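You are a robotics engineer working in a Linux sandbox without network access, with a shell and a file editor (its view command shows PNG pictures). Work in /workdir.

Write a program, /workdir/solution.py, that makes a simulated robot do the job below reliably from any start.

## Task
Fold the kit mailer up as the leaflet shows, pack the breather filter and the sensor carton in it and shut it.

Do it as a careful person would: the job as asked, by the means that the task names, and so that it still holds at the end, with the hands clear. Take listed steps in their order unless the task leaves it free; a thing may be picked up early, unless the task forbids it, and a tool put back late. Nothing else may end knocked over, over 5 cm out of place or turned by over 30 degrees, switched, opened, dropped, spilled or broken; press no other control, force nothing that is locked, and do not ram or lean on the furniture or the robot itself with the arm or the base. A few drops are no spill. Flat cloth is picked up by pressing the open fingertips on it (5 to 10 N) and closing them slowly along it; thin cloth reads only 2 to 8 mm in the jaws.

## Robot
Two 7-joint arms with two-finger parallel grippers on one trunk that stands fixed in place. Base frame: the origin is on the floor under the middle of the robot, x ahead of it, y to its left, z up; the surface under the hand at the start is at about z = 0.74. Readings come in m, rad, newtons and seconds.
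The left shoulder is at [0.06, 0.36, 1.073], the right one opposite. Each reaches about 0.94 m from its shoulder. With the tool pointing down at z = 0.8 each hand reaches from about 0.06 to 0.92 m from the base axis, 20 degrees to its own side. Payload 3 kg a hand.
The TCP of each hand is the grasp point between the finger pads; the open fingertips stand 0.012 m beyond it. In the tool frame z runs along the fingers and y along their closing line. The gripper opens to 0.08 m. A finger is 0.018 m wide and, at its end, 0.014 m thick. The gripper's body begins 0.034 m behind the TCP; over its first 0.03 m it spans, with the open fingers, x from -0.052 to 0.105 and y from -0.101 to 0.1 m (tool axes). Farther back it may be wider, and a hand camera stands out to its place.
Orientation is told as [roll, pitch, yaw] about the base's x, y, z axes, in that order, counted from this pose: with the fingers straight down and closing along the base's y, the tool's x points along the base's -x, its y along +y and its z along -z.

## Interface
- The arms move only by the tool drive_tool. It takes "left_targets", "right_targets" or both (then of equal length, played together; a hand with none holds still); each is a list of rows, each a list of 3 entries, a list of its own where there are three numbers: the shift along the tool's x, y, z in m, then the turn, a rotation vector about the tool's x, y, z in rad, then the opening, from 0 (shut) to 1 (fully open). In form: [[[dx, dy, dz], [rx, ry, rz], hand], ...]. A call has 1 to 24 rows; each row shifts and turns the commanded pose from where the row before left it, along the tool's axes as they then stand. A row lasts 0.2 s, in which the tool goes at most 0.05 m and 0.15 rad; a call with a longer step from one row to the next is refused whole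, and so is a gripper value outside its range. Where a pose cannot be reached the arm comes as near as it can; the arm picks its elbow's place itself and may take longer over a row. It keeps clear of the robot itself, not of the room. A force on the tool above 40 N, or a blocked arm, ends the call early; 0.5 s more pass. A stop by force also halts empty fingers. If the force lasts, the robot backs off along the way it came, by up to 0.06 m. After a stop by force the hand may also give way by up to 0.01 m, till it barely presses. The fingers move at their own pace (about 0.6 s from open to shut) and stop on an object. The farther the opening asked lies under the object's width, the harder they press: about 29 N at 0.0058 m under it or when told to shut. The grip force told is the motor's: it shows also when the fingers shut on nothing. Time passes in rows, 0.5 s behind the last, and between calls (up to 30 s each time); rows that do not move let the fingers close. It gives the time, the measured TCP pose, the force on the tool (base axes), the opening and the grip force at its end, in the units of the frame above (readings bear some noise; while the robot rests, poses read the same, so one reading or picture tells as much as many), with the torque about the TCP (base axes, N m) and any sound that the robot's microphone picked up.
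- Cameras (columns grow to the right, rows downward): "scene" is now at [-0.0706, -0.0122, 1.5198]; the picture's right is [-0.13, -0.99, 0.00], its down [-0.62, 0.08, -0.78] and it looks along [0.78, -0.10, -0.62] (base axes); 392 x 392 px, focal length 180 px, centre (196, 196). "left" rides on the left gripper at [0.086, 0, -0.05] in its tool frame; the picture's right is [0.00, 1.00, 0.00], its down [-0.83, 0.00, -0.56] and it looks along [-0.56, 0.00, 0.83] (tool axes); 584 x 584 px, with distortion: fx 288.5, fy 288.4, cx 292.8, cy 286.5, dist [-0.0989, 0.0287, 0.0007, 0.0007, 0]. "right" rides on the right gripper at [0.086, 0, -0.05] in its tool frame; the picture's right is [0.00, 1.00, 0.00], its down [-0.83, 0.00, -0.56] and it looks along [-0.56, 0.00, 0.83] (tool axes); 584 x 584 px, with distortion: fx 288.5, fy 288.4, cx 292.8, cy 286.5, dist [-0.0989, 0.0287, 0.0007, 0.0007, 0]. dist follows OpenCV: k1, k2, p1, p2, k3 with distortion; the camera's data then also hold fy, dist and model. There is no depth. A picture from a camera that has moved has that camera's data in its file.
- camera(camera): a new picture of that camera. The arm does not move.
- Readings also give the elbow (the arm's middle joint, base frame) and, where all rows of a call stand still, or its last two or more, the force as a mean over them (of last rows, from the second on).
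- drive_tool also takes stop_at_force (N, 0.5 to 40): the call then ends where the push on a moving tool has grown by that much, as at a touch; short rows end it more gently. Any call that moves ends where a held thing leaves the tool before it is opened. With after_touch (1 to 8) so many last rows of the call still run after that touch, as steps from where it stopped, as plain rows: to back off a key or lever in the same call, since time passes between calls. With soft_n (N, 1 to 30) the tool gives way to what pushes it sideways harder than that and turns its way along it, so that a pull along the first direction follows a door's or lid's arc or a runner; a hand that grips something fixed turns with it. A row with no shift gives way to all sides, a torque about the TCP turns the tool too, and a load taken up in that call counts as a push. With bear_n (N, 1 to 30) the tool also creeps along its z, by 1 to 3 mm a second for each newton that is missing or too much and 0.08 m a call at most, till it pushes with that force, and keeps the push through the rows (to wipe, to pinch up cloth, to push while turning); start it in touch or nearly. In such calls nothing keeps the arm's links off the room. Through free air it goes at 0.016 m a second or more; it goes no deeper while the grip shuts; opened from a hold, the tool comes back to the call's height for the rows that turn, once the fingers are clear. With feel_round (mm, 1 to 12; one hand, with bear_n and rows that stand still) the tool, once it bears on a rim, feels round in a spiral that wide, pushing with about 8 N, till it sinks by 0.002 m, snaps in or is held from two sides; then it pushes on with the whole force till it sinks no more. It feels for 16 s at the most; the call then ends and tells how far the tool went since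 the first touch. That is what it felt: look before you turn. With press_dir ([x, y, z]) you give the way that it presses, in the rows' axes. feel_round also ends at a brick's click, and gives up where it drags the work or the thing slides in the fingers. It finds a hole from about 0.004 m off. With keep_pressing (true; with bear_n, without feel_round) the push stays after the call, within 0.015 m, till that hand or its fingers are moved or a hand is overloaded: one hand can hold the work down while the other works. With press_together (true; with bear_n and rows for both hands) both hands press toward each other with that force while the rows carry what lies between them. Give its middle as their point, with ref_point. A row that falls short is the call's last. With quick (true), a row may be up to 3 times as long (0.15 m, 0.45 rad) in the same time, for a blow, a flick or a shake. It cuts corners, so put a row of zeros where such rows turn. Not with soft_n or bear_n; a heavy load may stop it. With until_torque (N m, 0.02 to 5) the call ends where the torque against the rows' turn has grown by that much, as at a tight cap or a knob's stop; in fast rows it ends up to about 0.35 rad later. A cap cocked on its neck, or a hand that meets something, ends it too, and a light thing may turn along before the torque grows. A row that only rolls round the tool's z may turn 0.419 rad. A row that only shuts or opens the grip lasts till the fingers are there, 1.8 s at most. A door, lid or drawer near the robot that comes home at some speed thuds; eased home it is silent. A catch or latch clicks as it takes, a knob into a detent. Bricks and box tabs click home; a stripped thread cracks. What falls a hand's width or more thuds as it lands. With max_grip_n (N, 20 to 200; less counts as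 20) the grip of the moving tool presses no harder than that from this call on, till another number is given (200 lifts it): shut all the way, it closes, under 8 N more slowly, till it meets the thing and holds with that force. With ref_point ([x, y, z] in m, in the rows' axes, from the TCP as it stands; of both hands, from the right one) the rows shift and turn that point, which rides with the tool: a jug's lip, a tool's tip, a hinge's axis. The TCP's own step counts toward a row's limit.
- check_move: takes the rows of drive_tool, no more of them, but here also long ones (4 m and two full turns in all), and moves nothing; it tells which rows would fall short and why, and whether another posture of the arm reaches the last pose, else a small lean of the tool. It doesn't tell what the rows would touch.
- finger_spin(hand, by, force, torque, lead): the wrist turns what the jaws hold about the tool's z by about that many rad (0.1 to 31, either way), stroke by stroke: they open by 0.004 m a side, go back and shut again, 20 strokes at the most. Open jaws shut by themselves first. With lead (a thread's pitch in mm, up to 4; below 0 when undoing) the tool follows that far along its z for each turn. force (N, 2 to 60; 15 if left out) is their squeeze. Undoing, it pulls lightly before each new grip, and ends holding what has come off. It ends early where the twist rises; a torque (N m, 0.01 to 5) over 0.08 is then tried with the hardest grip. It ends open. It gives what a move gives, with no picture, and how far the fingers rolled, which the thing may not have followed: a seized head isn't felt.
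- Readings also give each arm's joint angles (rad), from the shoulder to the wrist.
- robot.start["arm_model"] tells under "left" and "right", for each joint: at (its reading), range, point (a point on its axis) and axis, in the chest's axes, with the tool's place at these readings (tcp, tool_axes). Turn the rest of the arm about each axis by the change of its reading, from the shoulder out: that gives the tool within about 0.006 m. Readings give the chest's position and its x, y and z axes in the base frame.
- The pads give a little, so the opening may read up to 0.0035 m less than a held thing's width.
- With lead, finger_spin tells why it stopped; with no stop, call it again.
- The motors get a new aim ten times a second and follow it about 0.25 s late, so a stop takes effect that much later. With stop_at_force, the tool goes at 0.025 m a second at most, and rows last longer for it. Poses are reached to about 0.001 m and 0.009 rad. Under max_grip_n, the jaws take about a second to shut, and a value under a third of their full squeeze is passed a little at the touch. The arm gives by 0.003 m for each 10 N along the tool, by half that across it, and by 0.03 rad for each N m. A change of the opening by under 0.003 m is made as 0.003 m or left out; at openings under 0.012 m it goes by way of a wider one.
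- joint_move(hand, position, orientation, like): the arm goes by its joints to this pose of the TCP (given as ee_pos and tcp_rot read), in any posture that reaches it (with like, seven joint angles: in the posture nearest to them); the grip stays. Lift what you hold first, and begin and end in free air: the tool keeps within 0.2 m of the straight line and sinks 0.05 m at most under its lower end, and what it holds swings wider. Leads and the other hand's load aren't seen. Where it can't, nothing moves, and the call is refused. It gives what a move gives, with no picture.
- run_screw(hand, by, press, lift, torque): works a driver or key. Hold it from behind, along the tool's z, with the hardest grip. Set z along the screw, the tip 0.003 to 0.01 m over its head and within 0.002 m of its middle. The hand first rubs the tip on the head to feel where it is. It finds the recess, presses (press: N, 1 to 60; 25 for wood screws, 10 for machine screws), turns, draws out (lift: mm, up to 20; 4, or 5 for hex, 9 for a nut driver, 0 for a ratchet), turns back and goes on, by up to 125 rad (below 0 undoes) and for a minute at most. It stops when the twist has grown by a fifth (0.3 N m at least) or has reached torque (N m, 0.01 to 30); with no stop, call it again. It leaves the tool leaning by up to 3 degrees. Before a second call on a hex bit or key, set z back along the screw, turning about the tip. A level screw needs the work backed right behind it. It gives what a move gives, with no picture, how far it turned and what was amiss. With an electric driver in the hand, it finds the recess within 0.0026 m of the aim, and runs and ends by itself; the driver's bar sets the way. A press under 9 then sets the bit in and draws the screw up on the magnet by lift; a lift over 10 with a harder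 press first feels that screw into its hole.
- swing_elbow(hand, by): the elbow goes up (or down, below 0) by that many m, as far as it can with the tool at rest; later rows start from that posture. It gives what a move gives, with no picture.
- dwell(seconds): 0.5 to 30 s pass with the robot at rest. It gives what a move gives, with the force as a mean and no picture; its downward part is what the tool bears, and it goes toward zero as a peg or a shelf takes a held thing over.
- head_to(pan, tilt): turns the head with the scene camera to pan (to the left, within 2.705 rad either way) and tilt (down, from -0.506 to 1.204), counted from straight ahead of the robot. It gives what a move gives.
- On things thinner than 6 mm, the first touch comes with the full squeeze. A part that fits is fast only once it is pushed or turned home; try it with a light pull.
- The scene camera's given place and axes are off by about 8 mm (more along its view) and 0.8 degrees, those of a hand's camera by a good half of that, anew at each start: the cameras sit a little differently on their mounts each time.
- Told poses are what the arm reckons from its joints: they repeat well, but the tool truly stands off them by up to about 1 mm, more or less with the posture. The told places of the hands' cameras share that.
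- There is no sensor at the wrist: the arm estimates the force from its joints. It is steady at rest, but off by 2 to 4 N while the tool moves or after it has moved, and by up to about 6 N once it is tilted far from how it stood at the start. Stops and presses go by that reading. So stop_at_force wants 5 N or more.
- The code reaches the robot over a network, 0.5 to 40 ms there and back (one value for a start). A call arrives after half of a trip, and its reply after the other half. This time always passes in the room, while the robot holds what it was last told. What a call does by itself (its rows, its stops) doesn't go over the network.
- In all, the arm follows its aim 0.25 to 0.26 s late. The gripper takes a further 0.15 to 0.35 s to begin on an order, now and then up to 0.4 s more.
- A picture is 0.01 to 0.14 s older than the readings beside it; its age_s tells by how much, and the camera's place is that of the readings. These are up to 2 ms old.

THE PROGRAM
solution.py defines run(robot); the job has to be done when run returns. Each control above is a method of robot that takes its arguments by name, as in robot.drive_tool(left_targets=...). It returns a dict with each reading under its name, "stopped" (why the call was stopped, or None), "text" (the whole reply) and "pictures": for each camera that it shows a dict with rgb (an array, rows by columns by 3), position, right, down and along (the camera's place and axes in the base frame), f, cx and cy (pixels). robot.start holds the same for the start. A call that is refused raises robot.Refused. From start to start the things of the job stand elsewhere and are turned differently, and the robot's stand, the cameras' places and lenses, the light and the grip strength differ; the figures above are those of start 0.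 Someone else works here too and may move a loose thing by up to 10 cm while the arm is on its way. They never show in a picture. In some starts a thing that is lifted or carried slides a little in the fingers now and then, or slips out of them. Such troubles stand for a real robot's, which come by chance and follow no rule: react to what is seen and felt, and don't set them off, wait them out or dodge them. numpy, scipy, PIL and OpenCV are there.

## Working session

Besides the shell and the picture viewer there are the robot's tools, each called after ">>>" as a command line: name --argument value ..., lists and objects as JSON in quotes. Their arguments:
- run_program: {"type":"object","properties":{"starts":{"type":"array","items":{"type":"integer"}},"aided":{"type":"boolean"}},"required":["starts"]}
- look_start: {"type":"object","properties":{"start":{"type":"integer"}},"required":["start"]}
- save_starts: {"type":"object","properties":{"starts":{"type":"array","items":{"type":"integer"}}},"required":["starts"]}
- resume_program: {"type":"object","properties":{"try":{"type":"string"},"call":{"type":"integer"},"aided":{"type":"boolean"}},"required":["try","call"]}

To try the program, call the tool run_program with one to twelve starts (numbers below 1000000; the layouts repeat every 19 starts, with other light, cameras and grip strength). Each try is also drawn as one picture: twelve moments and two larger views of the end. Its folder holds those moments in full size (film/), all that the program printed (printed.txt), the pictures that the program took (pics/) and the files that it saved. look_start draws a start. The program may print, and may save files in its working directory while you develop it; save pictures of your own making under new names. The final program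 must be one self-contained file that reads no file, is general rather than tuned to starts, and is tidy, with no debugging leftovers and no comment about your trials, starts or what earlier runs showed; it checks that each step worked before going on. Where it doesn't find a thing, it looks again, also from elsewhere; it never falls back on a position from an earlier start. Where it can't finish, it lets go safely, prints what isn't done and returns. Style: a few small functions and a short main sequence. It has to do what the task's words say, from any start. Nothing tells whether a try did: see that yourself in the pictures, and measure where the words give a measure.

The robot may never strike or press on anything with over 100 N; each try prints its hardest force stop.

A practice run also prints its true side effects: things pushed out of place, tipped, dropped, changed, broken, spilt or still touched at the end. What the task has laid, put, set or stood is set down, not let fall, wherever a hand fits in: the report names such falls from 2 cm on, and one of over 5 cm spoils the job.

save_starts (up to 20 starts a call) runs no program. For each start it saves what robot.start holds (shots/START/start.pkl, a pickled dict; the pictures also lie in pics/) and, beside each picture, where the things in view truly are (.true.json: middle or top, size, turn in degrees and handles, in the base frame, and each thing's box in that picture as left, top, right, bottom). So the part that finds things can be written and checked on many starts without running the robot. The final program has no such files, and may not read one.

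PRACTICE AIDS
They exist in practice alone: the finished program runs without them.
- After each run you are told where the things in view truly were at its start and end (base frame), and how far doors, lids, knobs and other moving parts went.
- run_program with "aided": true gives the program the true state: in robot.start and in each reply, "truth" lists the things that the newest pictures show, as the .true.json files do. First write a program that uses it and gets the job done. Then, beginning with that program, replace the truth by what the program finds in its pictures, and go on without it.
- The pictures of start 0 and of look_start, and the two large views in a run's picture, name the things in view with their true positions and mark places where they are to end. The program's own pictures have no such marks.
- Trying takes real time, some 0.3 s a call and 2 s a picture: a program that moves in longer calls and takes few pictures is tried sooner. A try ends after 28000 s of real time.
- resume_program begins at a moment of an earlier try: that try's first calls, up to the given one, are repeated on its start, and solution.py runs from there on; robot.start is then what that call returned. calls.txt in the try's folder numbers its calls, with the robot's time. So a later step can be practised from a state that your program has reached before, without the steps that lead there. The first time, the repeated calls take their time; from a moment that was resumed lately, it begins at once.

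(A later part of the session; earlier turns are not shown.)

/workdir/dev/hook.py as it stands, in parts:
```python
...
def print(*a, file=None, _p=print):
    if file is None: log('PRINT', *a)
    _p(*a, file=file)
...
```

>>> resume_program --try "090_start0" --call 312 --aided true

```text
start 0: the program ran to its end; ended at 703 s after 66 calls; force stops 0; side effects: none; picture: runs/091_start0/film.png
truly, at the start (base frame, m): kit mailer middle [0.53, 0.05, 0.741], turned -93.0 degrees; breather filter middle [0.686, 0.25, 0.76], turned 163.0 degrees; kit mailer inside top [0.534, 0.05, 0.743], turned -93.0 degrees; sensor carton middle [0.662, -0.178, 0.754], turned 0.0 degrees; kit mailer right back ear middle [0.62, -0.089, 0.741], turned to 0.0 degrees (shut 90.0, open 0.0); kit mailer right inner wall middle [0.519, -0.159, 0.741], turned to 0.0 degrees (shut 90.0, open 0.0); kit mailer right wall top middle [0.521, -0.124, 0.741], turned to 0.0 degrees (shut 90.0, open 0.0); kit mailer right lid wing middle [0.72, -0.08, 0.741], turned to 0.0 degrees (shut 90.0, open 0.0); kit mailer right outer wall middle [0.523, -0.09, 0.741], turned to 0.0 degrees (shut 90.0, open 0.0); kit mailer left front ear middle [0.44, 0.19, 0.741], turned to -0.0 degrees (shut 90.0, open 0.0); kit mailer left outer wall middle [0.537, 0.19, 0.741], turned to 0.0 degrees (shut 90.0, open 0.0); kit mailer left wall top middle [0.538, 0.225, 0.741], turned to 0.0 degrees (shut 90.0, open 0.0); kit mailer left inner wall middle [0.54, 0.259, 0.741], turned to 0.0 degrees (shut 90.0, open 0.0); kit mailer back wall middle [0.628, 0.045, 0.741], turned to -0.0 degrees (shut 90.0, open 0.0); kit mailer right front ear middle [0.426, -0.08, 0.741], turned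 to -0.0 degrees (shut 90.0, open 0.0); kit mailer lid middle [0.724, 0.041, 0.741], turned to -0.0 degrees (shut 90.0, open 0.0)
truly, at the end (base frame, m): kit mailer middle [0.532, 0.015, 0.741], turned -89.0 degrees; breather filter middle [0.573, 0.061, 0.763], turned 164.0 degrees; kit mailer inside top [0.536, 0.015, 0.743], turned -89.0 degrees; sensor carton middle [0.557, -0.028, 0.757], turned 1.0 degrees; kit mailer tuck flap middle [0.586, 0.016, 0.957], turned to 35.2 degrees (shut 90.0, open 0.0); kit mailer left lid wing middle [0.577, 0.122, 0.871], turned to 66.4 degrees (shut 90.0, open 0.0); kit mailer right lid wing middle [0.58, -0.091, 0.871], turned to 65.4 degrees (shut 90.0, open 0.0); kit mailer lid middle [0.6, 0.016, 0.869], turned to -1.0 degrees (shut 90.0, open 0.0); kit mailer left wall top middle [0.531, 0.12, 0.805], turned to 88.9 degrees (shut 90.0, open 0.0); kit mailer right wall top middle [0.533, -0.09, 0.805], turned to 89.1 degrees (shut 90.0, open 0.0); kit mailer left outer wall middle [0.531, 0.124, 0.773], turned to 89.6 degrees (shut 90.0, open 0.0); kit mailer left inner wall middle [0.531, 0.116, 0.774], turned to 90.5 degrees (shut 90.0, open 0.0); kit mailer right outer wall middle [0.533, -0.093, 0.773], turned to 89.6 degrees (shut 90.0, open 0.0); kit mailer right inner wall middle [0.533, -0.086, 0.774], turned to 90.3 degrees (shut 90.0, open 0.0); kit mailer back wall middle [0.599, 0.016, 0.773], turned to 89.9 degrees (shut 90.0, open 0.0); kit mailer front wall middle [0.466, 0.014, 0.773], turned to 90.2 degrees (shut 90.0, open 0.0)
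truly, parts that move: kit mailer right back ear turns from 90 (shut) to 0 (open) degrees: 0 at the start, 0 to 93.5 on the way, 89.6 at the end; kit mailer right inner wall turns from 90 (shut) to 0 (open) degrees: 0 at the start, 0 to 106.8 on the way, 90.3 at the end; kit mailer right wall top turns from 90 (shut) to 0 (open) degrees: 0 at the start, -0.2 to 93 on the way, 89.1 at the end; kit mailer right lid wing turns from 90 (shut) to 0 (open) degrees: 0 at the start, -0.7 to 151.7 on the way, 65.4 at the end; kit mailer right outer wall turns from 90 (shut) to 0 (open) degrees: 0 at the start, 0 to 90.5 on the way, 89.6 at the end; kit mailer left front ear turns from 90 (shut) to 0 (open) degrees: -0 at the start, -0 to 90 on the way, 89.6 at the end; kit mailer left outer wall turns from 90 (shut) to 0 (open) degrees: 0 at the start, 0 to 90.4 on the way, 89.6 at the end; kit mailer left wall top turns from 90 (shut) to 0 (open) degrees: 0 at the start, 0 to 88.9 on the way, 88.9 at the end
fold the flap: the left wing crease stands at 68 degrees
```

```bash
cd /workdir && ./lg 1 230 | grep -v "views_from\|stand_by\|home:"
```

```text
runs/091_start0
== 12 pack the filter call 312 t=592
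  314 items filter [589.1 430.6   0.   48. ] err[2.1 0.6] 17 z20
  316 items filter [587.2 429.5   0.   48. ] err[ 0.2 -0.5] 17 z20
  327 LOOK [525.1  14.5   0.1] err [ 1.1 -0.2  0.1] lid=-2(-1) n=550 2s
  327 items filter [525.3  60.6   0.   48. ] err[2.3 1.6] 17 z23 carton [526.5 -21.2 180.   45. ] err[1.5 7.8] 0 z17
== 13 fold the left wing call 327 t=618
  328 take_hold:762 r[ 71. -61. 217.] F[-0.  0.  1.]
  329 take_hold:763 r[ 67. -61. 216.] F[-0.  1.  1.]
  330 take_hold:764 r[ 67. -61. 216.] F[-0.  1.  1.] w3/29
  331 take_hold:765 r[ 68. -61. 216.] F[-0. -2. 17.] w3/29
  332 fold_wing:889 l[103. 126. 150.] F[-0.  0. -1.]
  334 fold_wing:890 lw=153 @[537.   20.9  -6.9] l[ 50.  59. 150.] F[-6.  4.  0.]
  336 fold_wing:893 lw=138 l[ 36.  70. 149.] F[-2. -1.  0.]
  337 fold_wing:893 lw=120 l[ 27.  84. 149.] F[-3. -1.  0.]
  338 fold_wing:893 lw=104 l[ 26.  99. 149.] F[-4. -0. -2.]
  339 fold_wing:893 lw=96 l[ 26. 105. 149.] F[-4.  1. -3.]
  340 fold_wing:893 lw=88 l[ 28. 113. 149.] F[-3.  1. -1.]
  341 fold_wing:893 lw=82 l[ 32. 120. 149.] F[-4.  1. -2.]
  342 fold_wing:893 lw=75 @[540.   22.7  -7.4] l[ 37. 127. 149.] F[-4.  2. -3.]
  343 fold_wing:893 lid=1 lw=96 l[ 27. 106. 149.] F[-3.  1. -2.]
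  344 fold_wing:893 lw=81 l[ 32. 120. 150.] F[-3.  0. -3.]
  345 fold_wing:894 lw=66 @[528.4  16.1  -0.2] l[ 13. 239. 191.] F[0. 2. 1.]
== 14 fold the right wing call 345 t=649
  346 take_hold:762 l[ 67.  59. 217.] F[-0.  0.  0.]
  347 take_hold:763 l[ 67.  60. 217.] F[-0.  0.  0.]
  348 take_hold:764 l[ 67.  60. 217.] F[ 0. -0. -0.] w3/29
  349 take_hold:765 l[ 67.  60. 217.] F[-1.  2. 15.] w3/29
  350 let_go:780 r[ 67. -60. 216.] F[3. 4. 1.] w3/29
  351 let_go:781 r[ 67. -61. 217.] F[-1.  0.  0.]
  352 let_go:783 r[ 67. -61. 278.] F[-1.  1. -0.]
  353 let_go:784 r[  85. -192.  318.] F[-1. -0.  1.]
  354 fold_wing:889 r[ 102. -127.  151.] F[-1. -0.  1.]
  356 fold_wing:890 rw=152 @[540.    9.1   6.9] r[ 50. -61. 151.] F[-7. -6.  1.]
  358 fold_wing:893 rw=134 flap=-2 r[ 34. -70. 151.] F[-2.  2. -0.]
  359 fold_wing:893 rw=116 r[ 26. -85. 151.] F[-2.  1.  1.]
  360 fold_wing:893 rw=100 r[  25. -100.  151.] F[-5. -0. -0.]
  361 fold_wing:893 rw=92 r[  26. -107.  151.] F[-5.  0. -3.]
  362 fold_wing:893 rw=85 r[  28. -114.  150.] F[-3. -1. -2.]
  363 fold_wing:893 rw=78 r[  32. -121.  151.] F[-4. -0. -2.]
  364 fold_wing:893 rw=72 r[  36. -127.  151.] F[-5. -1. -1.]
  365 fold_wing:893 rw=92 r[  27. -107.  151.] F[-3. -1. -2.]
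  366 fold_wing:893 rw=77 r[  32. -121.  151.] F[-5. -0.  0.]
  367 fold_wing:894 rw=65 @[533.2  13.7   1.1] r[  12. -241.  192.] F[-0. -0.  1.]
== 15 fold the flap call 367 t=684
  368 crease_flap:1008 lid=19 flap=69 @[538.6  14.4   0.7] t24 l[ 91.  59. 198.] F[-1.  1. 15.] w3/30
  370 crease_flap:1010 lid=-1 flap=39 @[532.4  15.4   0.3] t2 l[ 68.  59. 212.] F[-1.  1.  1.] w3/30
  371 crease_flap:1011 flap=35 l[ 68.  60. 212.] F[0. 1. 0.]
  372 crease_flap:1013 l[ 40.  76. 250.] F[2. 1. 1.]
  373 crease_flap:1014 l[-40. 229. 281.] F[-1.  1. -0.]
  377 LOOK [532.5  14.9   0.5] err [ 0.3 -0.1 -0.1] lid=-1(-1) flap=35(35) lw=68(66) rw=66(65) n=623 4s
PRINT fold the flap: the left wing crease stands at 68 degrees
  377 WITHDRAW
```

View /workdir/runs/091_start0/film.png

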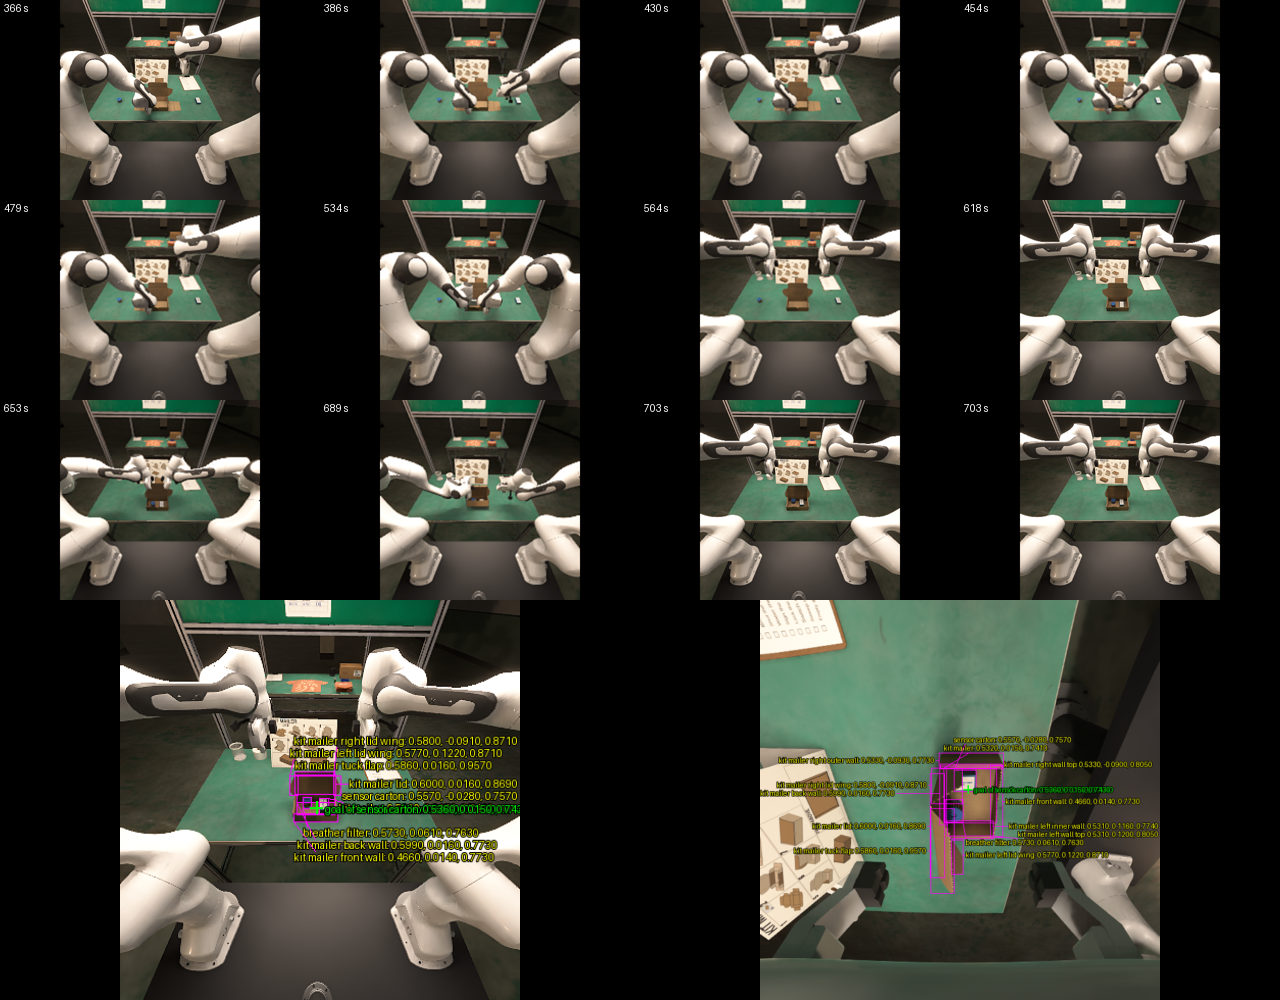

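```bash
cd /workdir && grep -n "wing" dev/steps_062.py | head -40
```

```text
225:def fold_wing(b, h, top=170):
236:    b.path(step=10, **{h: [at(e) for e in np.arange(-25, 27, 8)]}); b.show('wing26')
237:    b.path(step=10, **{h: [at(e) for e in np.arange(34, 91, 8)]}); b.show('wing90')
238:    b.path(step=8, **{h: [at(e) for e in np.linspace(95, top, 10)]}); b.show('wing')
240:        b.path(step=2, **{h: at(e)}); b.show('wing')
242:    b.path(step=15, **{h: [at(e) for e in np.linspace(top, 70, 6)]}); b.path(**{h: b.shift(h, (-20, s * 80, 40))}); b.show('wing free')
257:def wings_in(b, end=52):
264:    b.path(step=5, **both([(0, 70, 5), (0, 100)])); b.show('wings held')
```

```bash
cd /workdir && sed -n 205,345p dev/steps_062.py
```

```text
    b.path(step=10, **{h: at(80)}); b.show('lid pushed')
    b.path(**{h: [at(30), at(30, 290)]}); b.show('free')
    b.warn = True

def pack(b, h, c, yaw, width, z, y):
    s = SIDE[h]; R = Rz((yaw + 90) % 180 - 90) @ DOWN
    b.path(**{h: [P((c[0], s * 300, 120), R, 80), P((*c, 70), R, 80)]})
    b.path(step=10, **{h: P((*c, z), R, 80)})
    b.grip(h, width - 3, max_grip_n=20); b.show('grasped'); log(b.last[h + '_gripper_width'], b.last[h + '_gripper_force'])
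    b.path(step=25, **{h: [P((*c, 60), R), P((c[0], s * 290, 80), R), P((-10, s * 290, 110), DOWN), P((-10, y, 110), DOWN), P((0, y, 90), DOWN), P((0, y, z + 12), DOWN)]})
    b.path(step=1.5, **{h: P((0, y, z + 3.5), DOWN)}); b.show('set')
    b.grip(h, width + 12, max_grip_n=200); b.path(**{h: [P((0, y, 110), DOWN), P((-40, s * 300, 150), DOWN)]}); b.show('free')

def pinch_flap(b, h, lid=-2, press=8):
    s = SIDE[h]; R = Rx(-s * 18) @ OUT[h]
    c = placed('tf', (259 + 22, s * 60), {'bw': 89, 'lid': lid}); c0 = placed('tf', (259 + 22, s * 60), {'bw': 89, 'lid': 0})
    b.path(**{h: [P((c[0] - 30, s * 230, 280), R, 70), P(c + V(0, s * 25, 70), R, 70), P(c, R, 70)]})
    b.grip(h, 0); b.show('flap pinched'); log(b.last[h + '_gripper_width'])
    b.path(step=3, **{h: [P(c0, R), P(c0 - UP * press, R)]}); b.show('down')

def fold_wing(b, h, top=170):
    s = SIDE[h]
    def at(e, dz=0):
        d, n = V(-sind(e), s * cosd(e), 0), V(cosd(e), s * sind(e), 0)
        turn, tx, ty = (np.interp(e, [25, 45, 65, 90, 130], v) for v in ([0, 30, 70, 90, 90], [20, 20, 20, 15, 10], [0, 5, 15, 20, 15]))
        R = Rx(-s * tx) @ Ry(-ty) @ Rz(s * turn) @ OUT[h]
        reach = 1.5 + 9 * abs(R[:, 0] @ n) + 14 * abs(R[:, 1] @ n)
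        return P(V(68.5, s * 97, 150 + dz) + 40 * d + reach * n, R, 0)
    p, R, _ = at(-25)
    b.path(**{h: [(p + V(-40, s * 110, 30), R, 0), (p + V(0, s * 60, 20), R, 0), (p, R, 0)]})
    b.warn = False
    b.path(step=10, **{h: [at(e) for e in np.arange(-25, 27, 8)]}); b.show('wing26')
    b.path(step=10, **{h: [at(e) for e in np.arange(34, 91, 8)]}); b.show('wing90')
    b.path(step=8, **{h: [at(e) for e in np.linspace(95, top, 10)]}); b.show('wing')
    for e in (176, 182):
        b.path(step=2, **{h: at(e)}); b.show('wing')
    b.wait(2)
    b.path(step=15, **{h: [at(e) for e in np.linspace(top, 70, 6)]}); b.path(**{h: b.shift(h, (-20, s * 80, 40))}); b.show('wing free')
    b.warn = True

def crease_flap(b, h, top=105, back=-40):
    s = SIDE[h]; R = Rx(-s * 18) @ OUT[h]
    at = lambda l, a, g=0: P(placed('tf', (281, s * 60), {'bw': 90, 'lid': l, 'tf': a}), Ry(-l - a) @ R, g)
    b.warn = False
    for F in (np.linspace(0, .5, 6), np.linspace(.6, 1, 5)):
        b.path(step=15, turn=0.08, **{h: [at(back * min(1, 1.5 * f), top * f) for f in F]}); b.show('flap')
    b.wait(1)
    b.path(step=15, turn=0.1, **{h: [at(back * (1 - f), top + f * (50 - top)) for f in np.linspace(.2, 1, 5)]}); b.show('flap back')
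    b.grip(h, 30); p, R, g = b.cmd(h)
    b.path(**{h: [(p - R[:, 2] * 50, R, g), P((-40, s * 230, 260), Rx(-s * 35) @ OUT[h], 0)]}); b.show('free')
    b.warn = True

def wings_in(b, end=52):
    def at(h, l, e, off=0, dz=0):
        s = SIDE[h]; R = Rx(-s * 35) @ OUT[h]
        p = placed(h[0] + 'lw', (222, s * 135, 0), {'bw': 90, 'lid': l, h[0] + 'lw': e})
        return P(p + V(0, s * off, dz), R, 0, face(R, V(0, -s, 0)))
    both = lambda L: {h: [at(h, *a) for a in L] for h in SIDE}
    b.path(**both([(0, 70, 90, 50), (0, 70, 35)])); b.warn = False
    b.path(step=5, **both([(0, 70, 5), (0, 100)])); b.show('wings held')
    for L in ((4, 8, 12, 16), (20, 25, 30, 35), np.linspace(40, end, 4)):
        b.path(step=7, **both([(l, 100, 0, -2) for l in L])); b.show('lid')
    b.path(**both([(end, 90, 25), (end, 90, 80, 60)])); b.show('free')
    b.warn = True

def straddle(h, y, l, a, r, q, gap=0):
    """one fingertip on the flap, r from its crease, the other on the lid, q from it"""
    A = {'bw': 90, 'lid': l, 'tf': a}
    F, Q = placed('tf', (259 + r, y, 0), A), placed('lid', (259 - q, y, -gap), A)
    g = np.linalg.norm(Q - F)
    return P((F + Q) / 2, Ry(np.degrees(np.arctan2(F[2] - Q[2], Q[0] - F[0]))) @ OUT[h], g)

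def close_lid(b, h, y, l0=-8, a0=54, fold=128):
    s = SIDE[h]; k = np.sign(OUT[h][0, 1])
    def tip(a, dz=0):
        p = placed('tf', (315.5, y, 0), {'bw': 90, 'lid': l0, 'tf': a})
        return P(p + UP * dz, Ry(-l0) @ OUT[h], 54, (0, -k * (27 + 10), 12))
    b.path(**{h: [P((0, s * 200, 300), OUT[h], 54), tip(a0, 50), tip(a0, 8)]})
    b.warn = False
    b.path(step=4, **{h: [tip(a) for a in np.linspace(a0, 90, 5)]}); b.show('flap 90')
    b.path(step=4, turn=0.08, **{h: [straddle(h, y, l0, *v) for v in ((100, 46, 12, 3), (110, 45, 22, 1.5), (120, 43, 33), (fold, 42, 42))]}); b.show('flap folded')
    for L in np.split(np.linspace(l0, 68, 17)[1:], 4):
        b.path(step=8, turn=0.06, **{h: [straddle(h, y, l, fold, 42, 42) for l in L]}); b.show(f'lid {L[-1]:.0f}')
    b.snap('scene')
    b.path(step=4, turn=0.06, **{h: [straddle(h, y, *v) for v in ((69, 120, 36, 45), (71, 112, 29, 49), (73, 104, 21, 54), (74, 92, 12, 58))]}); b.show('let in')
    on = lambda l, t, g, dz=0: P(placed('lid', (259 - 58, y, 0), {'bw': 90, 'lid': l}) + UP * dz, Ry(t) @ OUT[h], g, (0, k * g / 2, 12))
    b.path(step=4, turn=0.06, **{h: [on(74, 10, 72), on(74, 18, 72)]}); b.show('turned')
    b.path(step=3, turn=0.06, **{h: [on(78, 14, 60), on(84, 8, 52), on(90, 0, 48)]}); b.show('shut')
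    for dz in (-2, -4, -6):
        b.path(step=1, **{h: on(90, 0, 48, dz)}); b.show('pressed')
    b.path(step=3, **{h: on(90, 0, 48, 15)}); b.show('eased')
    lift_off(b, h, 100); b.show('free')
    b.warn = True
```

```bash
cd /workdir && grep -l "wing" runs/0[3-6]*/log.txt 2>/dev/null | tail -12; for r in $(grep -l "wings held" runs/0[3-6]*/log.txt 2>/dev/null | tail -3); do echo $r; grep -i "wing" $r | cut -c1-200 | head -40; done; cat runs/091_start0/printed.txt | tail -5
```

```text
runs/058_start0/log.txt
runs/059_start0/log.txt
runs/060_start0/log.txt
runs/060_start0/log.txt
18/517s wings held lid=-10 llw=98 rlw=99 | [-0.  1.  1.] 0 t0 | l [ 28.2  98.9 152.9] F[-0.  0. -1.] sw71 q-1.2,0.7,-0.5 | r [ 29.3 -99.3 151.2] F[ 1. -2.  0.] sw75 q-1.1,0.8,-0.6
fold the flap: the left wing crease stands at 68 degrees
```

```bash
cd /workdir && for r in 056 057 058 059 060 061 062; do echo == $r; cut -c1-170 runs/${r}_start0/log.txt | head -50; done 2>/dev/null | head -170
```

```text
== 056
1/360s push bw=88 fw=90 lbe=90 lfe=90 lid=-5 liw=90 low=90 lwt=90 rfe=90 riw=108 row=90 rwt=72 | [3. 0. 1.] 1 t0 | r [ -36.3 -105.3   27.7] F[-9. -2. 22.] sw11 q-0.5,0.4,
2/362s twist 4 riw=103 rwt=77 | [3. 0. 1.] 1 t0 | r [ -37.  -105.3   26.9] F[-7. -2. 18.] sw13 q-0.5,0.5,0.9
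3/363s twist -4  | [3. 0. 2.] 1 t0 | r [ -35.  -105.5   25.9] F[-2. -2. 14.] sw9 q-0.6,0.3,1.0
   ! heard: click, click
4/364s twist 0 riw=100 rwt=80 | [3. 0. 1.] 1 t0 | r [ -35.9 -105.2   25.5] F[-6. -2. 15.] sw11 q-0.5,0.4,0.9
5/366s open riw=99 | [ 3. -0.  2.] 1 t0 | r [ -36.5 -105.4   25.5] F[-0.  0.  1.] sw11 q-0.5,0.4,0.9
6/368s pressed riw=92 rwt=87 | [3. 0. 1.] 1 t0 | r [ -35.3 -103.9   19.9] F[-4.  0. 13.] sw11 q-0.5,0.4,0.9
8/370s free bw=89 fw=90 lbe=90 lfe=90 lid=-5 liw=90 low=90 lwt=90 rfe=90 riw=92 row=90 rwt=87 | [3. 0. 2.] 1 t0 | r [ -36.1 -105.9   93. ] F[-1. -1. -1.] sw9 q-0.3,0.5,0.
== 057
6/382s home bw=89 fw=90 lid=-5 low=90 lwt=90 rbe=90 rfe=90 riw=92 row=90 rwt=87 | [-1.  1.  1.] -1 t0 | r [ -11.7 -413.9  218.3] F[1. 1. 1.] sw48 q-0.9,1.1,0.6
8/386s home  | [-1.  1.  1.] -1 t0 | l [  2.6 386.3 217.6] F[ 0. -0. -1.] sw51 q-1.0,1.2,0.6
located [524.   15.3] 0.5
12/392s grasped  | [-0. -0.  1.] -1 t0 | r [ 136.1 -195.    16.6] F[-1.  1.  0.] sw47 q-1.1,0.9,0.9
0.0442 7.2
   near r.body/rlw -8@2
   ! stopped in row 24 (right hand): the force on the tool passed its limit at 40 N (the readings are from after the stop); the commanded pose is now the measured one
13/397s STOP bw=91 lid=-2 | [-84.  78.   2.] -21 t0 | l [  0.1 384.8 217.9] F[-1.  0. -0.] sw51 q-1.0,1.2,0.6 | r [  0.8 -40.9  95.4] F[-1.  1.  3.] sw45 q-1.0,0.9,1.2
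   ! stopped in row 3 (right hand): the force on the tool passed its limit at 61 N (the readings are from after the stop); the commanded pose is now the measured one
15/400s STOP  | [-86.  66.   2.] -19 t0 | l [  0.2 385.1 217.7] F[ 1. -1. -1.] sw51 q-1.0,1.2,0.6 | r [  0.8 -39.4  82.7] F[-0.  1. -1.] sw45 q-1.0,0.9,1.2 r.l6/tf=12
   ! stopped in row 3 (right hand): the force on the tool passed its limit at 60 N (the readings are from after the stop); the commanded pose is now the measured one
17/402s STOP  | [-89.  66.   2.] -16 t0 | l [  0.2 385.5 217.6] F[ 1. -1. -0.] sw51 q-1.0,1.2,0.6 | r [  1.8 -37.2  77.3] F[-0.  2. -0.] sw46 q-1.0,0.9,1.2 r.l6/tf=5
== 058
3/392s grasped bw=89 fw=90 lid=-5 lwt=90 rbe=90 rfe=90 riw=92 row=90 rwt=87 | [-0. -0.  1.] -0 t0 | r [ 135.2 -194.2   16.4] F[-0.  1.  0.] sw50 q-1.2,1.0,0.9
0.0443 7.6
   near r.body/row 1@0 r.body/rwt 0@0 r.body/riw 0@0
6/400s set liw=90 low=90 | [0. 1. 1.] -0 t0 | r [ -1.6 -42.   20.2] F[-2.  2.  1.] sw47 q-1.2,0.9,1.3 r.w-/tf=10
   near r.body/row 1@0 r.body/rwt 0@0 r.body/riw 0@0
8/403s free fw=90 lid=-5 low=90 lwt=90 rbe=90 rfe=90 riw=92 row=90 rwt=87 | [0. 1. 1.] -0 t0 | r [ -40.9 -300.9  149. ] F[-0.  1.  1.] sw44 q-1.0,0.9,0.9
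11/411s grasped  | [0. 1. 1.] -0 t0 | l [164.3 233.1  18.5] F[ 0.  1. -0.] sw53 q-1.2,1.0,0.8
0.0479 17.0
   near l.body/low 2@0 l.body/lwt 1@0 l.body/liw 1@0
14/419s set  | [0. 1. 1.] -0 t0 | l [ 1.2 43.8 21.9] F[ 1. -2. -1.] sw49 q-1.2,0.9,1.3
   near l.body/low 2@0 l.body/lwt 1@0 l.body/liw 1@0
16/423s free fw=90 lid=-5 liw=90 low=90 lwt=90 rbe=90 rfe=90 riw=92 row=90 rwt=87 | [0. 1. 1.] -0 t0 | l [-40.2 300.2 151.1] F[ 0. -2. -1.] sw48 q-1.1,1.0,0.9
19/429s flap pinched tf=5 | [ 4. -0.  2.] 0 t0 | r [ 83.9 -60.1 214.8] F[-0. -1.  2.] sw67 q-1.0,1.1,-0.5
0.0027
20/431s down  | [2. 1. 1.] 0 t0 | r [ 69.2 -59.4 215.4] F[-0. -0.  7.] sw66 q-1.1,1.1,-0.5
22/437s wing26 llw=14 | [ 1. -0.  1.] 2 t0 | l [ 70.1 140.8 152. ] F[ 3. -1.  1.] sw71 q-1.2,1.0,-0.6
23/440s wing90 llw=87 | [ 1. -1.  1.] 0 t0 | l [ 28.7 112.7 150.8] F[ 1.  2. -1.] sw51 q-1.6,0.6,1.5
24/443s wing llw=153 | [11.  5.  1.] -6 t0 | l [ 48.6  59.9 151.3] F[-4.  3.  0.] sw52 q-1.4,0.8,1.4
27/449s wing free bw=91 liw=90 llw=71 low=90 lwt=90 rbe=90 riw=92 row=90 rwt=87 | [3. 1. 2.] 0 t0 | l [ 16.5 206.4 191. ] F[ 1.  0. -1.] sw57 q-1.3,0.7,0.8
== 059
2/429s flap pinched bw=89 fw=90 lid=-2 liw=90 low=90 lwt=90 row=90 rwt=87 tf=2 | [ 1. -1.  1.] 0 t0 | r [ 74.6 -60.  216.8] F[ 1. -0.  2.] sw67 q-1.0,1.1,-0.5
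0.0027
   near r.body/tf 0@1
3/430s down  | [0. 0. 2.] 0 t0 | r [ 71.6 -59.9 217. ] F[-1. -1. 18.] sw66 q-1.1,1.1,-0.5
5/436s wing26 llw=20 | [0. 0. 2.] 0 t0 | l [ 69.8 140.3 149.9] F[3. 1. 2.] sw71 q-1.2,1.0,-0.6
6/440s wing90 llw=88 | [-0. -1.  2.] 0 t0 | l [ 28.6 112.7 148.9] F[ 1.  2. -1.] sw51 q-1.6,0.6,1.5
7/443s wing llw=152 | [10.  4.  2.] -6 t0 | l [ 47.8  59.4 149.1] F[-5.  5.  0.] sw52 q-1.4,0.8,1.4
8/444s wing llw=154 | [13.  5.  2.] -6 t0 | l [ 53.2  58.  149.1] F[-7.  5.  0.] sw52 q-1.4,0.8,1.4
9/445s wing  | [17.  7.  2.] -8 t0 | l [ 57.7  56.4 149. ] F[-8.  4. -1.] sw52 q-1.4,0.8,1.4
12/451s wing free bw=90 fw=90 liw=90 llw=72 low=90 lwt=90 row=90 rwt=87 | [ 5. -0.  2.] -0 t0 | l [ 16.6 205.4 189. ] F[ 1.  0. -1.] sw56 q-1.3,0.7,0.8
13/455s later  | [ 5. -0.  2.] -0 t0 | l [ 16.3 205.8 189.2] F[ 0.  0. -1.] sw56 q-1.3,0.7,0.8
15/460s flap pinched  | [ 4. -0.  2.] 0 t0 | l [ 70.2  59.7 215. ] F[ 0.  0. -1.] sw69 q-1.1,1.1,-0.5
0.0027
   near l.body/tf 0@1
16/462s down  | [ 4. -0.  2.] 0 t0 | l [ 70.4  59.7 215. ] F[-2.  2. 16.] sw69 q-1.1,1.1,-0.5
21/470s wing26 rlw=20 | [ 3. -0.  2.] -0 t0 | r [  69.5 -140.6  151.6] F[4. 0. 2.] sw70 q-1.2,1.0,-0.6
22/474s wing90 rlw=88 | [ 3. -0.  2.] -0 t0 | r [  28.1 -113.4  151.3] F[ 1. -3. -1.] sw49 q-1.5,0.6,1.5
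23/476s wing rlw=152 | [12. -4.  2.] 4 t0 | r [ 47.3 -59.9 151.3] F[-6. -5.  0.] sw50 q-1.4,0.8,1.4
24/477s wing  | [16. -6.  2.] 6 t0 | r [ 52.5 -57.7 151.2] F[-7. -5. -1.] sw51 q-1.4,0.8,1.4
25/478s wing  | [19. -7.  2.] 8 t0 | r [ 57.3 -56.8 151. ] F[-8. -4. -1.] sw51 q-1.4,0.8,1.4
28/485s wing free bw=91 fw=90 liw=90 llw=72 low=90 lwt=90 rlw=71 row=90 rwt=87 | [ 9. -2.  2.] 2 t0 | r [  17.1 -206.3  190.9] F[-0. -1.  0.] sw55 q-1.3,0.6,0.9
== 060
   near r.body/rlw -13@1
   near r.body/rlw -11@0
   near r.body/rlw -9@0
3/491s pinched bw=90 fw=89 liw=90 llw=72 low=90 lwt=90 riw=92 rlw=140 row=90 rwt=87 | [-0. -1.  2.] 0 t0 | r [-66.9 -59.2  43.1] F[-0.  5.  2.] sw64 q-1.5,0.8,-0.2
0.0029
   near r.body/rlw -3@0
4/493s down  | [-0. -1.  1.] 0 t0 | r [-66.8 -59.1  42.8] F[-2.  1. 16.] sw63 q-1.5,0.8,-0.2
6/496s flap bw=86 lid=-22 rlw=89 tf=47 | [ 1. -1.  1.] 0 t0 | l [121.5  58.9 199.8] F[-2. -2.  4.] sw63 q-1.5,0.8,-0.4
7/499s flap bw=87 lid=-34 tf=102 | [ 1. -1.  1.] 0 t0 | l [129.4  58.7 176.7] F[-0.  0.  7.] sw61 q-2.8,0.8,0.4
9/503s flap back lid=-7 rlw=80 tf=61 | [-6.  3.  4.] 4 t2 | l [ 56.5  66.8 210.4] F[11. 10.  5.] sw56 q-2.3,0.8,0.3
   ! left hand out of reach, approached as far as the arm can: row 1 (row 1: the arm can't take that pose from this posture; short by 0.0 m and 0.052 rad)
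11/508s free bw=89 fw=90 lid=-8 liw=90 llw=72 low=90 lwt=90 riw=92 rlw=76 row=90 rwt=87 tf=54 | [-0. -1.  2.] 0 t0 | l [-48.9 227.  259.4] F[0. 0. 0.] sw77 q-0.9,0.9,-0.7
   near r.body/rlw -4@0
   near r.body/rlw -4@0
   near r.body/rlw -5@0
   near r.body/rlw -6@0
located [533.4  11.2] 1.8
18/517s wings held lid=-10 llw=98 rlw=99 | [-0.  1.  1.] 0 t0 | l [ 28.2  98.9 152.9] F[-0.  0. -1.] sw71 q-1.2,0.7,-0.5 | r [ 29.3 -99.3 151.2] F[ 1. -2.  0.] sw75 q-1.1
19/519s lid lid=-8 llw=89 rlw=89 | [-0.  1.  1.] 0 t0 | l [  3.8  98.4 136.4] F[-1.  1. -1.] sw69 q-1.2,0.6,-0.5 | r [  4.9 -99.2 135.2] F[-1. -1.  2.] sw74 q-1.2,0.7,-0.
20/521s lid  | [-0.  1.  1.] 0 t0 | l [-17.   96.5 111.5] F[ 0. -0. -1.] sw68 q-1.3,0.5,-0.4 | r [-17.8 -99.7 110.5] F[-1.  1.  1.] sw74 q-1.3,0.7,-0.6
21/522s lid  | [-0.  1.  1.] 0 t0 | l [-29.5  96.2  84.1] F[-1.  1.  0.] sw66 q-1.4,0.5,-0.4 | r [-29.7 -99.8  84.4] F[-0.  2.  2.] sw72 q-1.3,0.6,-0.5
22/524s free bw=90 fw=90 lid=-8 liw=90 llw=89 low=90 lwt=90 riw=92 rlw=89 row=90 rwt=87 tf=54 | [-0.  1.  1.] 0 t0 | l [-34.1 182.9 145.5] F[ 1. -1. -0.] sw70 q-1.2,0.6,-
== 061
2/528s hold bw=90 fw=90 lid=-8 liw=90 llw=89 low=90 lwt=90 rfe=90 riw=92 rlw=89 row=90 rwt=87 | [-0.  0.  1.] 0 t0 | r [   0.6 -113.2   63.3] F[-4. -0. 13.] sw68 q-1.3,0.
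   near l.body/tf -5@2
4/535s lid bw=91 lid=8 rlw=42 tf=54 | [-35.  13.   6.] 17 t2 | l [-14.2 -14.6 177.9] F[ 1. -0.  1.] sw47 q-0.9,1.1,-0.3
5/538s lid lid=41 rlw=-41 tf=50 | [-45.  14.   1.] 21 t0 | l [-71.3 -17.6 138.5] F[ 4. -6.  8.] sw45 q-1.0,1.0,-0.1
6/542s free bw=91 fw=90 lid=13 liw=90 llw=89 lwt=90 rfe=90 riw=92 rlw=-8 row=90 rwt=87 tf=42 | [-46.  14.   1.] 22 t0 | l [-24.1 -15.4 224.1] F[-0. -1. -1.] sw47 q-0.9,1.
8/546s (44, 62) lid=46 rlw=-18 tf=67 | [-31.  27.   1.] 24 t0 | l [-29.1 -15.1 142.6] F[-0. -2.  2.] sw51 q-0.8,1.2,-0.4
9/548s (50, 86) lid=59 rlw=-15 | [-14.  37.   1.] 27 t0 | l [-28.1 -14.7 120.8] F[-1. -0.  1.] sw47 q-1.0,1.0,-0.2
10/550s (57, 112) lid=68 rlw=-22 | [ 2. 45.  1.] 30 t0 | l [-19.1 -14.7 100.1] F[-1. -1.  1.] sw44 q-1.1,0.9,-0.1
11/551s (65, 112) lid=74 rlw=-25 | [ 3. 46.  1.] 30 t0 | l [-23.6 -15.3  88.4] F[-1. -0.  2.] sw41 q-1.3,0.9,0.0
12/552s (71, 107) lid=76 rlw=-27 | [ 5. 48.  1.] 30 t0 | l [-28.9 -14.6  79.7] F[-1.  0.  1.] sw37 q-1.5,0.8,0.2
14/555s shut lid=86 rlw=-33 tf=48 | [ 1. 48.  1.] 28 t0 | l [-40.3 -15.2  56.1] F[-3.  3. 13.] sw37 q-1.6,0.8,0.3
15/556s pressed  | [ 1. 48.  1.] 28 t0 | l [-40.4 -15.7  54.8] F[-4.  3. 17.] sw37 q-1.6,0.8,0.3
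16/558s free bw=91 fw=91 lid=51 liw=90 llw=89 lwt=90 rfe=90 riw=92 rlw=-9 row=90 rwt=87 tf=53 | [ 1. 48.  1.] 28 t0 | l [-41.  -14.6 147.9] F[ 0. -1.  0.] sw35 q-1.3,0.8,
   near r.body/rlw -22@0
   near r.body/rlw -5@0
20/565s free bw=91 fw=91 lid=51 liw=90 llw=89 low=90 lwt=90 rfe=90 rlw=-9 row=90 rwt=87 tf=53 | [ 1. 48.  1.] 28 t0 | r [   0.1 -268.8  157.1] F[0. 0. 1.] sw71 q-1.1,1.0,
== 062
2/530s flap 90 bw=90 lbe=90 lid=-8 llw=89 lwt=90 rbe=90 rfe=90 riw=92 rlw=89 row=90 rwt=87 tf=91 | [1. 0. 1.] 0 t0 | l [ 64.7  -0.6 196.9] F[-1. -0.  4.] sw52 q-0.8,1.3,-
3/533s flap folded tf=130 | [1. 0. 1.] 0 t0 | l [ 63.3  -0.1 162.1] F[-1. -1.  4.] sw59 q-0.6,1.7,-0.7
4/535s lid 11 fw=90 lid=9 | [-1.  0.  1.] 0 t0 | l [ 31.3   0.3 155.5] F[-1.  0.  3.] sw54 q-0.8,1.3,-0.5
5/538s lid 30 lid=27 liw=90 tf=132 | [-3.  0.  1.] 0 t0 | l [  3.6  -0.1 139.9] F[0. 0. 4.] sw46 q-1.1,1.0,-0.2
6/540s lid 49 lfe=90 lid=47 | [-3.  0.  1.] 0 t0 | l [-17.9   0.1 114.9] F[-1. -0.  4.] sw36 q-1.5,0.8,0.2
7/542s lid 68 lid=67 tf=131 | [-1.  0.  1.] 0 t0 | l [-29.6  -0.   84.6] F[1. 0. 3.] sw31 q-2.0,0.9,0.7
9/545s let in lid=75 low=90 tf=101 | [ 7. -1.  1.] 0 t0 | l [-33.    0.   86.5] F[-0. -1.  2.] sw47 q-1.0,1.0,-0.2
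10/547s turned  | [ 5. -1.  1.] 0 t0 | l [-36.9  -0.2  96.4] F[ 1. -1.  1.] sw54 q-0.8,1.2,-0.4
11/550s shut lid=89 tf=90 | [ 8. -1.  1.] 0 t0 | l [-30.    0.3  65.7] F[-1. -0.  4.] sw46 q-1.1,0.9,-0.2
12/551s pressed lid=91 tf=89 | [ 8. -1.  1.] 0 t0 | l [-30.1   0.2  63.9] F[-0. -0.  3.] sw46 q-1.1,0.9,-0.2
13/552s pressed  | [ 9. -1.  1.] 0 t0 | l [-29.6   0.2  63.3] F[-2.  2.  8.] sw46 q-1.1,0.9,-0.2
14/553s pressed  | [ 9. -1.  1.] 0 t0 | l [-29.5   0.2  63.2] F[-3.  3. 11.] sw46 q-1.1,0.9,-0.2
15/555s eased  | [ 9. -1.  1.] 0 t0 | l [-29.5   0.5  80. ] F[-0. -1. -1.] sw46 q-1.1,0.9,-0.2
16/557s free bw=91 fw=89 lfe=90 lid=91 liw=90 llw=89 lwt=90 rbe=90 rfe=90 riw=92 rlw=89 row=90 rwt=87 tf=89 | [ 9. -1.  1.] 0 t0 | l [-29.8   0.1 180. ] F[-1. -0. -1.] sw
19/562s free fw=89 lfe=90 lid=91 liw=90 llw=89 low=90 lwt=90 rbe=90 rfe=90 riw=92 rlw=89 row=90 rwt=87 tf=89 | [ 9. -1.  1.] 0 t0 | l [-29.4 199.6 230.7] F[ 0. -1. -0.] s
```

```bash
cd /workdir && grep -h "fold_ears\|LOOK" runs/08[3-5]_start0/log.txt | cut -c1-200 | head -40; grep -h "raise_front\|raise_back" runs/08[0-3]_start0/log.txt runs/07[2-9]_start0/log.txt| cut -c1-160 | tail -24
```

```text
  137 LOOK [429.3  79.6   0.4] err [ 0.3 -0.4  0.4] back=91(90) lid=13(14) front=78(79) flap=-0(1) n=377 2s
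  147 LOOK [521.1  13.7   0.3] err [ 1.7  0.3 -0.1] back=89(86) lid=12(14) n=231 1s
  151 fold_ears:856 lfe=162 l[-41.  67.  38.] F[ 1. -0. -1.]
  153 fold_ears:858 lfe=89 l[-30. 135.  34.] F[ 1. -0. -0.]
  158 fold_ears:856 back=71 lbe=163 l[53. 68. 39.] F[-1.  0.  0.]
  160 fold_ears:858 lbe=91 l[ 34. 137.  33.] F[-0.  1.  1.]
  165 LOOK [521.7  13.    0.1] err [ 1.1 -0.4  0.4] back=74(73) lid=14(13) lfe=138(88) lbe=97(91) n=310 1s
  177 fold_ears:856 rfe=171 @[525.8  14.6   1.1] r[-44. -68.  39.] F[ 0. -0.  1.]
  179 fold_ears:858 rfe=94 r[ -32. -136.   34.] F[0. 1. 1.]
  182 fold_ears:855 rbe=-4 back=46 @[529.   25.8   6.9] r[ 119. -139.   30.] F[ 13. -12.  15.]
  184 fold_ears:856 lid=11 @[525.8  15.8   0.5] r[ 51. -68.  38.] F[-2. -1.  1.]
  191 LOOK [526.2  14.6   0.2] err [ 0.6 -0.8 -0.1] back=44(44) lid=13(11) rfe=89(93) rbe=-2(-4) n=292 1s
  147 LOOK [521.3  13.1  -0.1] err [ 1.5  0.1 -0.1] back=89(86) lid=12(14) n=229 1s
  149 fold_ears:856 l[-111.  138.   22.] F[0. 0. 1.]
  150 fold_ears:857 l[-98. 143.  22.] F[ 0. -0.  1.]
  151 fold_ears:857 l[-85. 150.  22.] F[ 0. -1. -2.]
  152 fold_ears:857 lfe=10 l[-73. 153.  24.] F[-1. -1. -0.]
  153 fold_ears:857 lfe=21 l[-64. 155.  25.] F[-0.  0.  1.]
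  154 fold_ears:857 lfe=34 l[-54. 153.  25.] F[-1.  0. -2.]
  155 fold_ears:857 lfe=47 l[-45. 149.  26.] F[-1.  1. -0.]
  156 fold_ears:857 lfe=60 l[-36. 142.  26.] F[-1.  0. -0.]
  157 fold_ears:857 lfe=74 l[-28. 132.  26.] F[-0.  0. -0.]
  158 fold_ears:857 lfe=88 l[-22. 120.  26.] F[ 0.  0. -0.]
  159 fold_ears:857 lfe=101 l[-19. 111.  26.] F[ 1.  1. -0.]
  160 fold_ears:857 lfe=115 l[-19. 100.  26.] F[-1.  1. -2.]
  161 fold_ears:857 lfe=128 l[-20.  89.  27.] F[ 0. -0. -1.]
  162 fold_ears:857 lfe=142 l[-26.  78.  27.] F[ 1.  0. -1.]
  163 fold_ears:857 lfe=156 l[-36.  68.  26.] F[ 2.  0. -1.]
  164 fold_ears:857 lfe=163 l[-41.  65.  27.] F[ 2. -0. -1.]
  166 fold_ears:859 lfe=144 l[-28.  76.  26.] F[ 0. -0. -1.]
  167 fold_ears:859 lfe=107 l[-18. 107.  26.] F[ 0.  0. -1.]
  168 fold_ears:859 lfe=90 l[-30. 135.  26.] F[ 0. -0. -1.]
  169 fold_ears:860 l[-30. 136.  76.] F[ 1. -0. -0.]
  171 fold_ears:856 l[131. 137.  22.] F[ 0. -1. -0.]
  172 fold_ears:857 lbe=-8 l[102. 142.  22.] F[ 0.  0. -1.]
  173 fold_ears:857 lbe=0 l[ 91. 150.  22.] F[ 1.  0. -1.]
  174 fold_ears:857 lbe=10 l[ 79. 154.  24.] F[ 0. -1. -1.]
  175 fold_ears:857 back=89 lbe=17 l[ 68. 156.  25.] F[ 0. -0. -0.]
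  176 fold_ears:857 lbe=30 l[ 55. 155.  26.] F[2. 5. 1.]
  177 fold_ears:857 lbe=46 l[ 45. 148.  25.] F[1. 1. 0.]
  103 raise_back:708 back=4 lid=27 l[292. -49.  78.] F[4. 2. 0.]
  104 raise_back:708 back=8 lid=31 l[277. -49. 102.] F[4. 1. 0.]
  105 raise_back:708 back=11 lid=35 flap=4 l[260. -49. 125.] F[1. 1. 1.]
  106 raise_back:708 back=15 lid=39 l[239. -49. 146.] F[ 2.  0. -2.]
  107 raise_back:708 lid=46 l[217. -50. 164.] F[ 3. -1. -1.]
  108 raise_back:708 lid=52 l[192. -50. 180.] F[ 2. -0. -2.]
  109 raise_back:708 back=21 lid=56 l[166. -49. 192.] F[ 2. -1. -2.]
  110 raise_back:708 back=26 lid=60 l[139. -50. 201.] F[ 2. -0. -0.]
  111 raise_back:708 lid=69 l[111. -49. 207.] F[ 2.  0. -0.]
  112 raise_back:708 back=4 lid=28 flap=1 l[ 82. -49. 208.] F[ 2. -1.  0.]
  113 raise_back:709 l[ 39. -50. 211.] F[ 1. -1. -1.]
  114 raise_back:709 l[  2. -50. 203.] F[ 1. -0.  0.]
  115 raise_back:709 l[-35. -50. 187.] F[ 0. -2. -1.]
  116 raise_back:710 l[ 33. -50.  55.] F[ 1. -1. -0.]
  117 raise_back:711 l[ 35. -50.  38.] F[ 1. -2. -1.]
  118 raise_back:711 l[ 28. -50.  31.] F[-0. -1. -0.]
  119 raise_back:711 l[ 25. -50.  27.] F[ 0. -1. -0.]
  120 raise_back:712 l[ 21. -50.  17.] F[-0. -2. -0.]
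  122 raise_back:714 l[ 42. -50.  47.] F[-1. -2. -1.]
  123 raise_back:715 l[-45. -50. 207.] F[ 1. -1. -1.]
  124 raise_back:715 l[ 37. -50. 235.] F[ 0. -1. -1.]
  125 raise_back:715 l[118. -50. 230.] F[-0. -1. -1.]
  126 raise_back:715 l[168. -50. 283.] F[ 0. -1. -0.]
  129 raise_back:717 r[  -1. -194.  108.] F[-1. -0.  0.]
```

```bash
cd /workdir && ls runs/060_start0 runs/060_start0/film; cat runs/060_start0/calls.txt | tail -30 | cut -c1-200; python3 - <<'E'
import json,glob
f=sorted(glob.glob('shots/0/*.true.json')+glob.glob('shots/0/pics/*.true.json'))
print(f)
d=json.load(open(f[0]))
T=d if isinstance(d,list) else d['things']
for t in T:
    if 'wing' in t['name'] or 'flap' in t['name'] or t['name'].endswith('lid') or 'left front ear' in t['name']: print(t)
E
```

```text
runs/060_start0:
calls.txt
film
film.png
log.txt
pics
printed.txt
solution.py

runs/060_start0/film:
00_423s.png
01_447s.png
02_447s.png
03_474s.png
04_474s.png
05_499s.png
06_499s.png
07_513s.png
08_513s.png
09_524s.png
10_524s.png
11_524s.png
244 476.1 s drive_tool
245 477.2 s drive_tool
246 478.3 s drive_tool
247 480.8 s dwell
248 483.6 s drive_tool
249 484.7 s drive_tool
250 488.8 s drive_tool
251 490.1 s drive_tool
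252 491.0 s drive_tool
253 492.7 s drive_tool
254 494.0 s drive_tool
255 495.8 s drive_tool
256 498.7 s drive_tool
257 500.2 s dwell
258 502.7 s drive_tool
259 505.4 s drive_tool
260 507.9 s drive_tool
261 509.1 s drive_tool
262 510.2 s drive_tool
263 511.5 s drive_tool
264 512.9 s drive_tool
265 512.9 s camera
266 514.7 s drive_tool
267 517.4 s drive_tool
268 519.0 s drive_tool
269 520.9 s drive_tool
270 522.5 s drive_tool
271 523.8 s drive_tool
272 523.8 s camera
273 523.8 s camera
['shots/0/pics/000_left.true.json', 'shots/0/pics/000_right.true.json', 'shots/0/pics/000_scene.true.json']
{'name': 'kit mailer right lid wing', 'centre': [0.72, -0.08, 0.741], 'handles': [[0.733, -0.103, 0.741]], 'moves': 'turns', 'axis': [-1.0, 0.05, 0.0], 'pivot': [0.718, -0.056, 0.741], 'now': 0.0, 'shut_open': [90.0, 0.0], 'box': [110, 300, 150, 354]}
{'name': 'kit mailer left front ear', 'centre': [0.44, 0.19, 0.741], 'handles': [[0.445, 0.214, 0.741]], 'moves': 'turns', 'axis': [1.0, -0.05, 0.0], 'pivot': [0.436, 0.16, 0.741], 'now': -0.0, 'shut_open': [90.0, 0.0], 'box': [251, 120, 307, 176]}
{'name': 'kit mailer lid', 'centre': [0.724, 0.041, 0.741], 'moves': 'turns', 'axis': [-0.05, -1.0, 0.0], 'pivot': [0.659, 0.044, 0.741], 'now': -0.0, 'shut_open': [90.0, 0.0], 'box': [131, 300, 255, 360]}
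```

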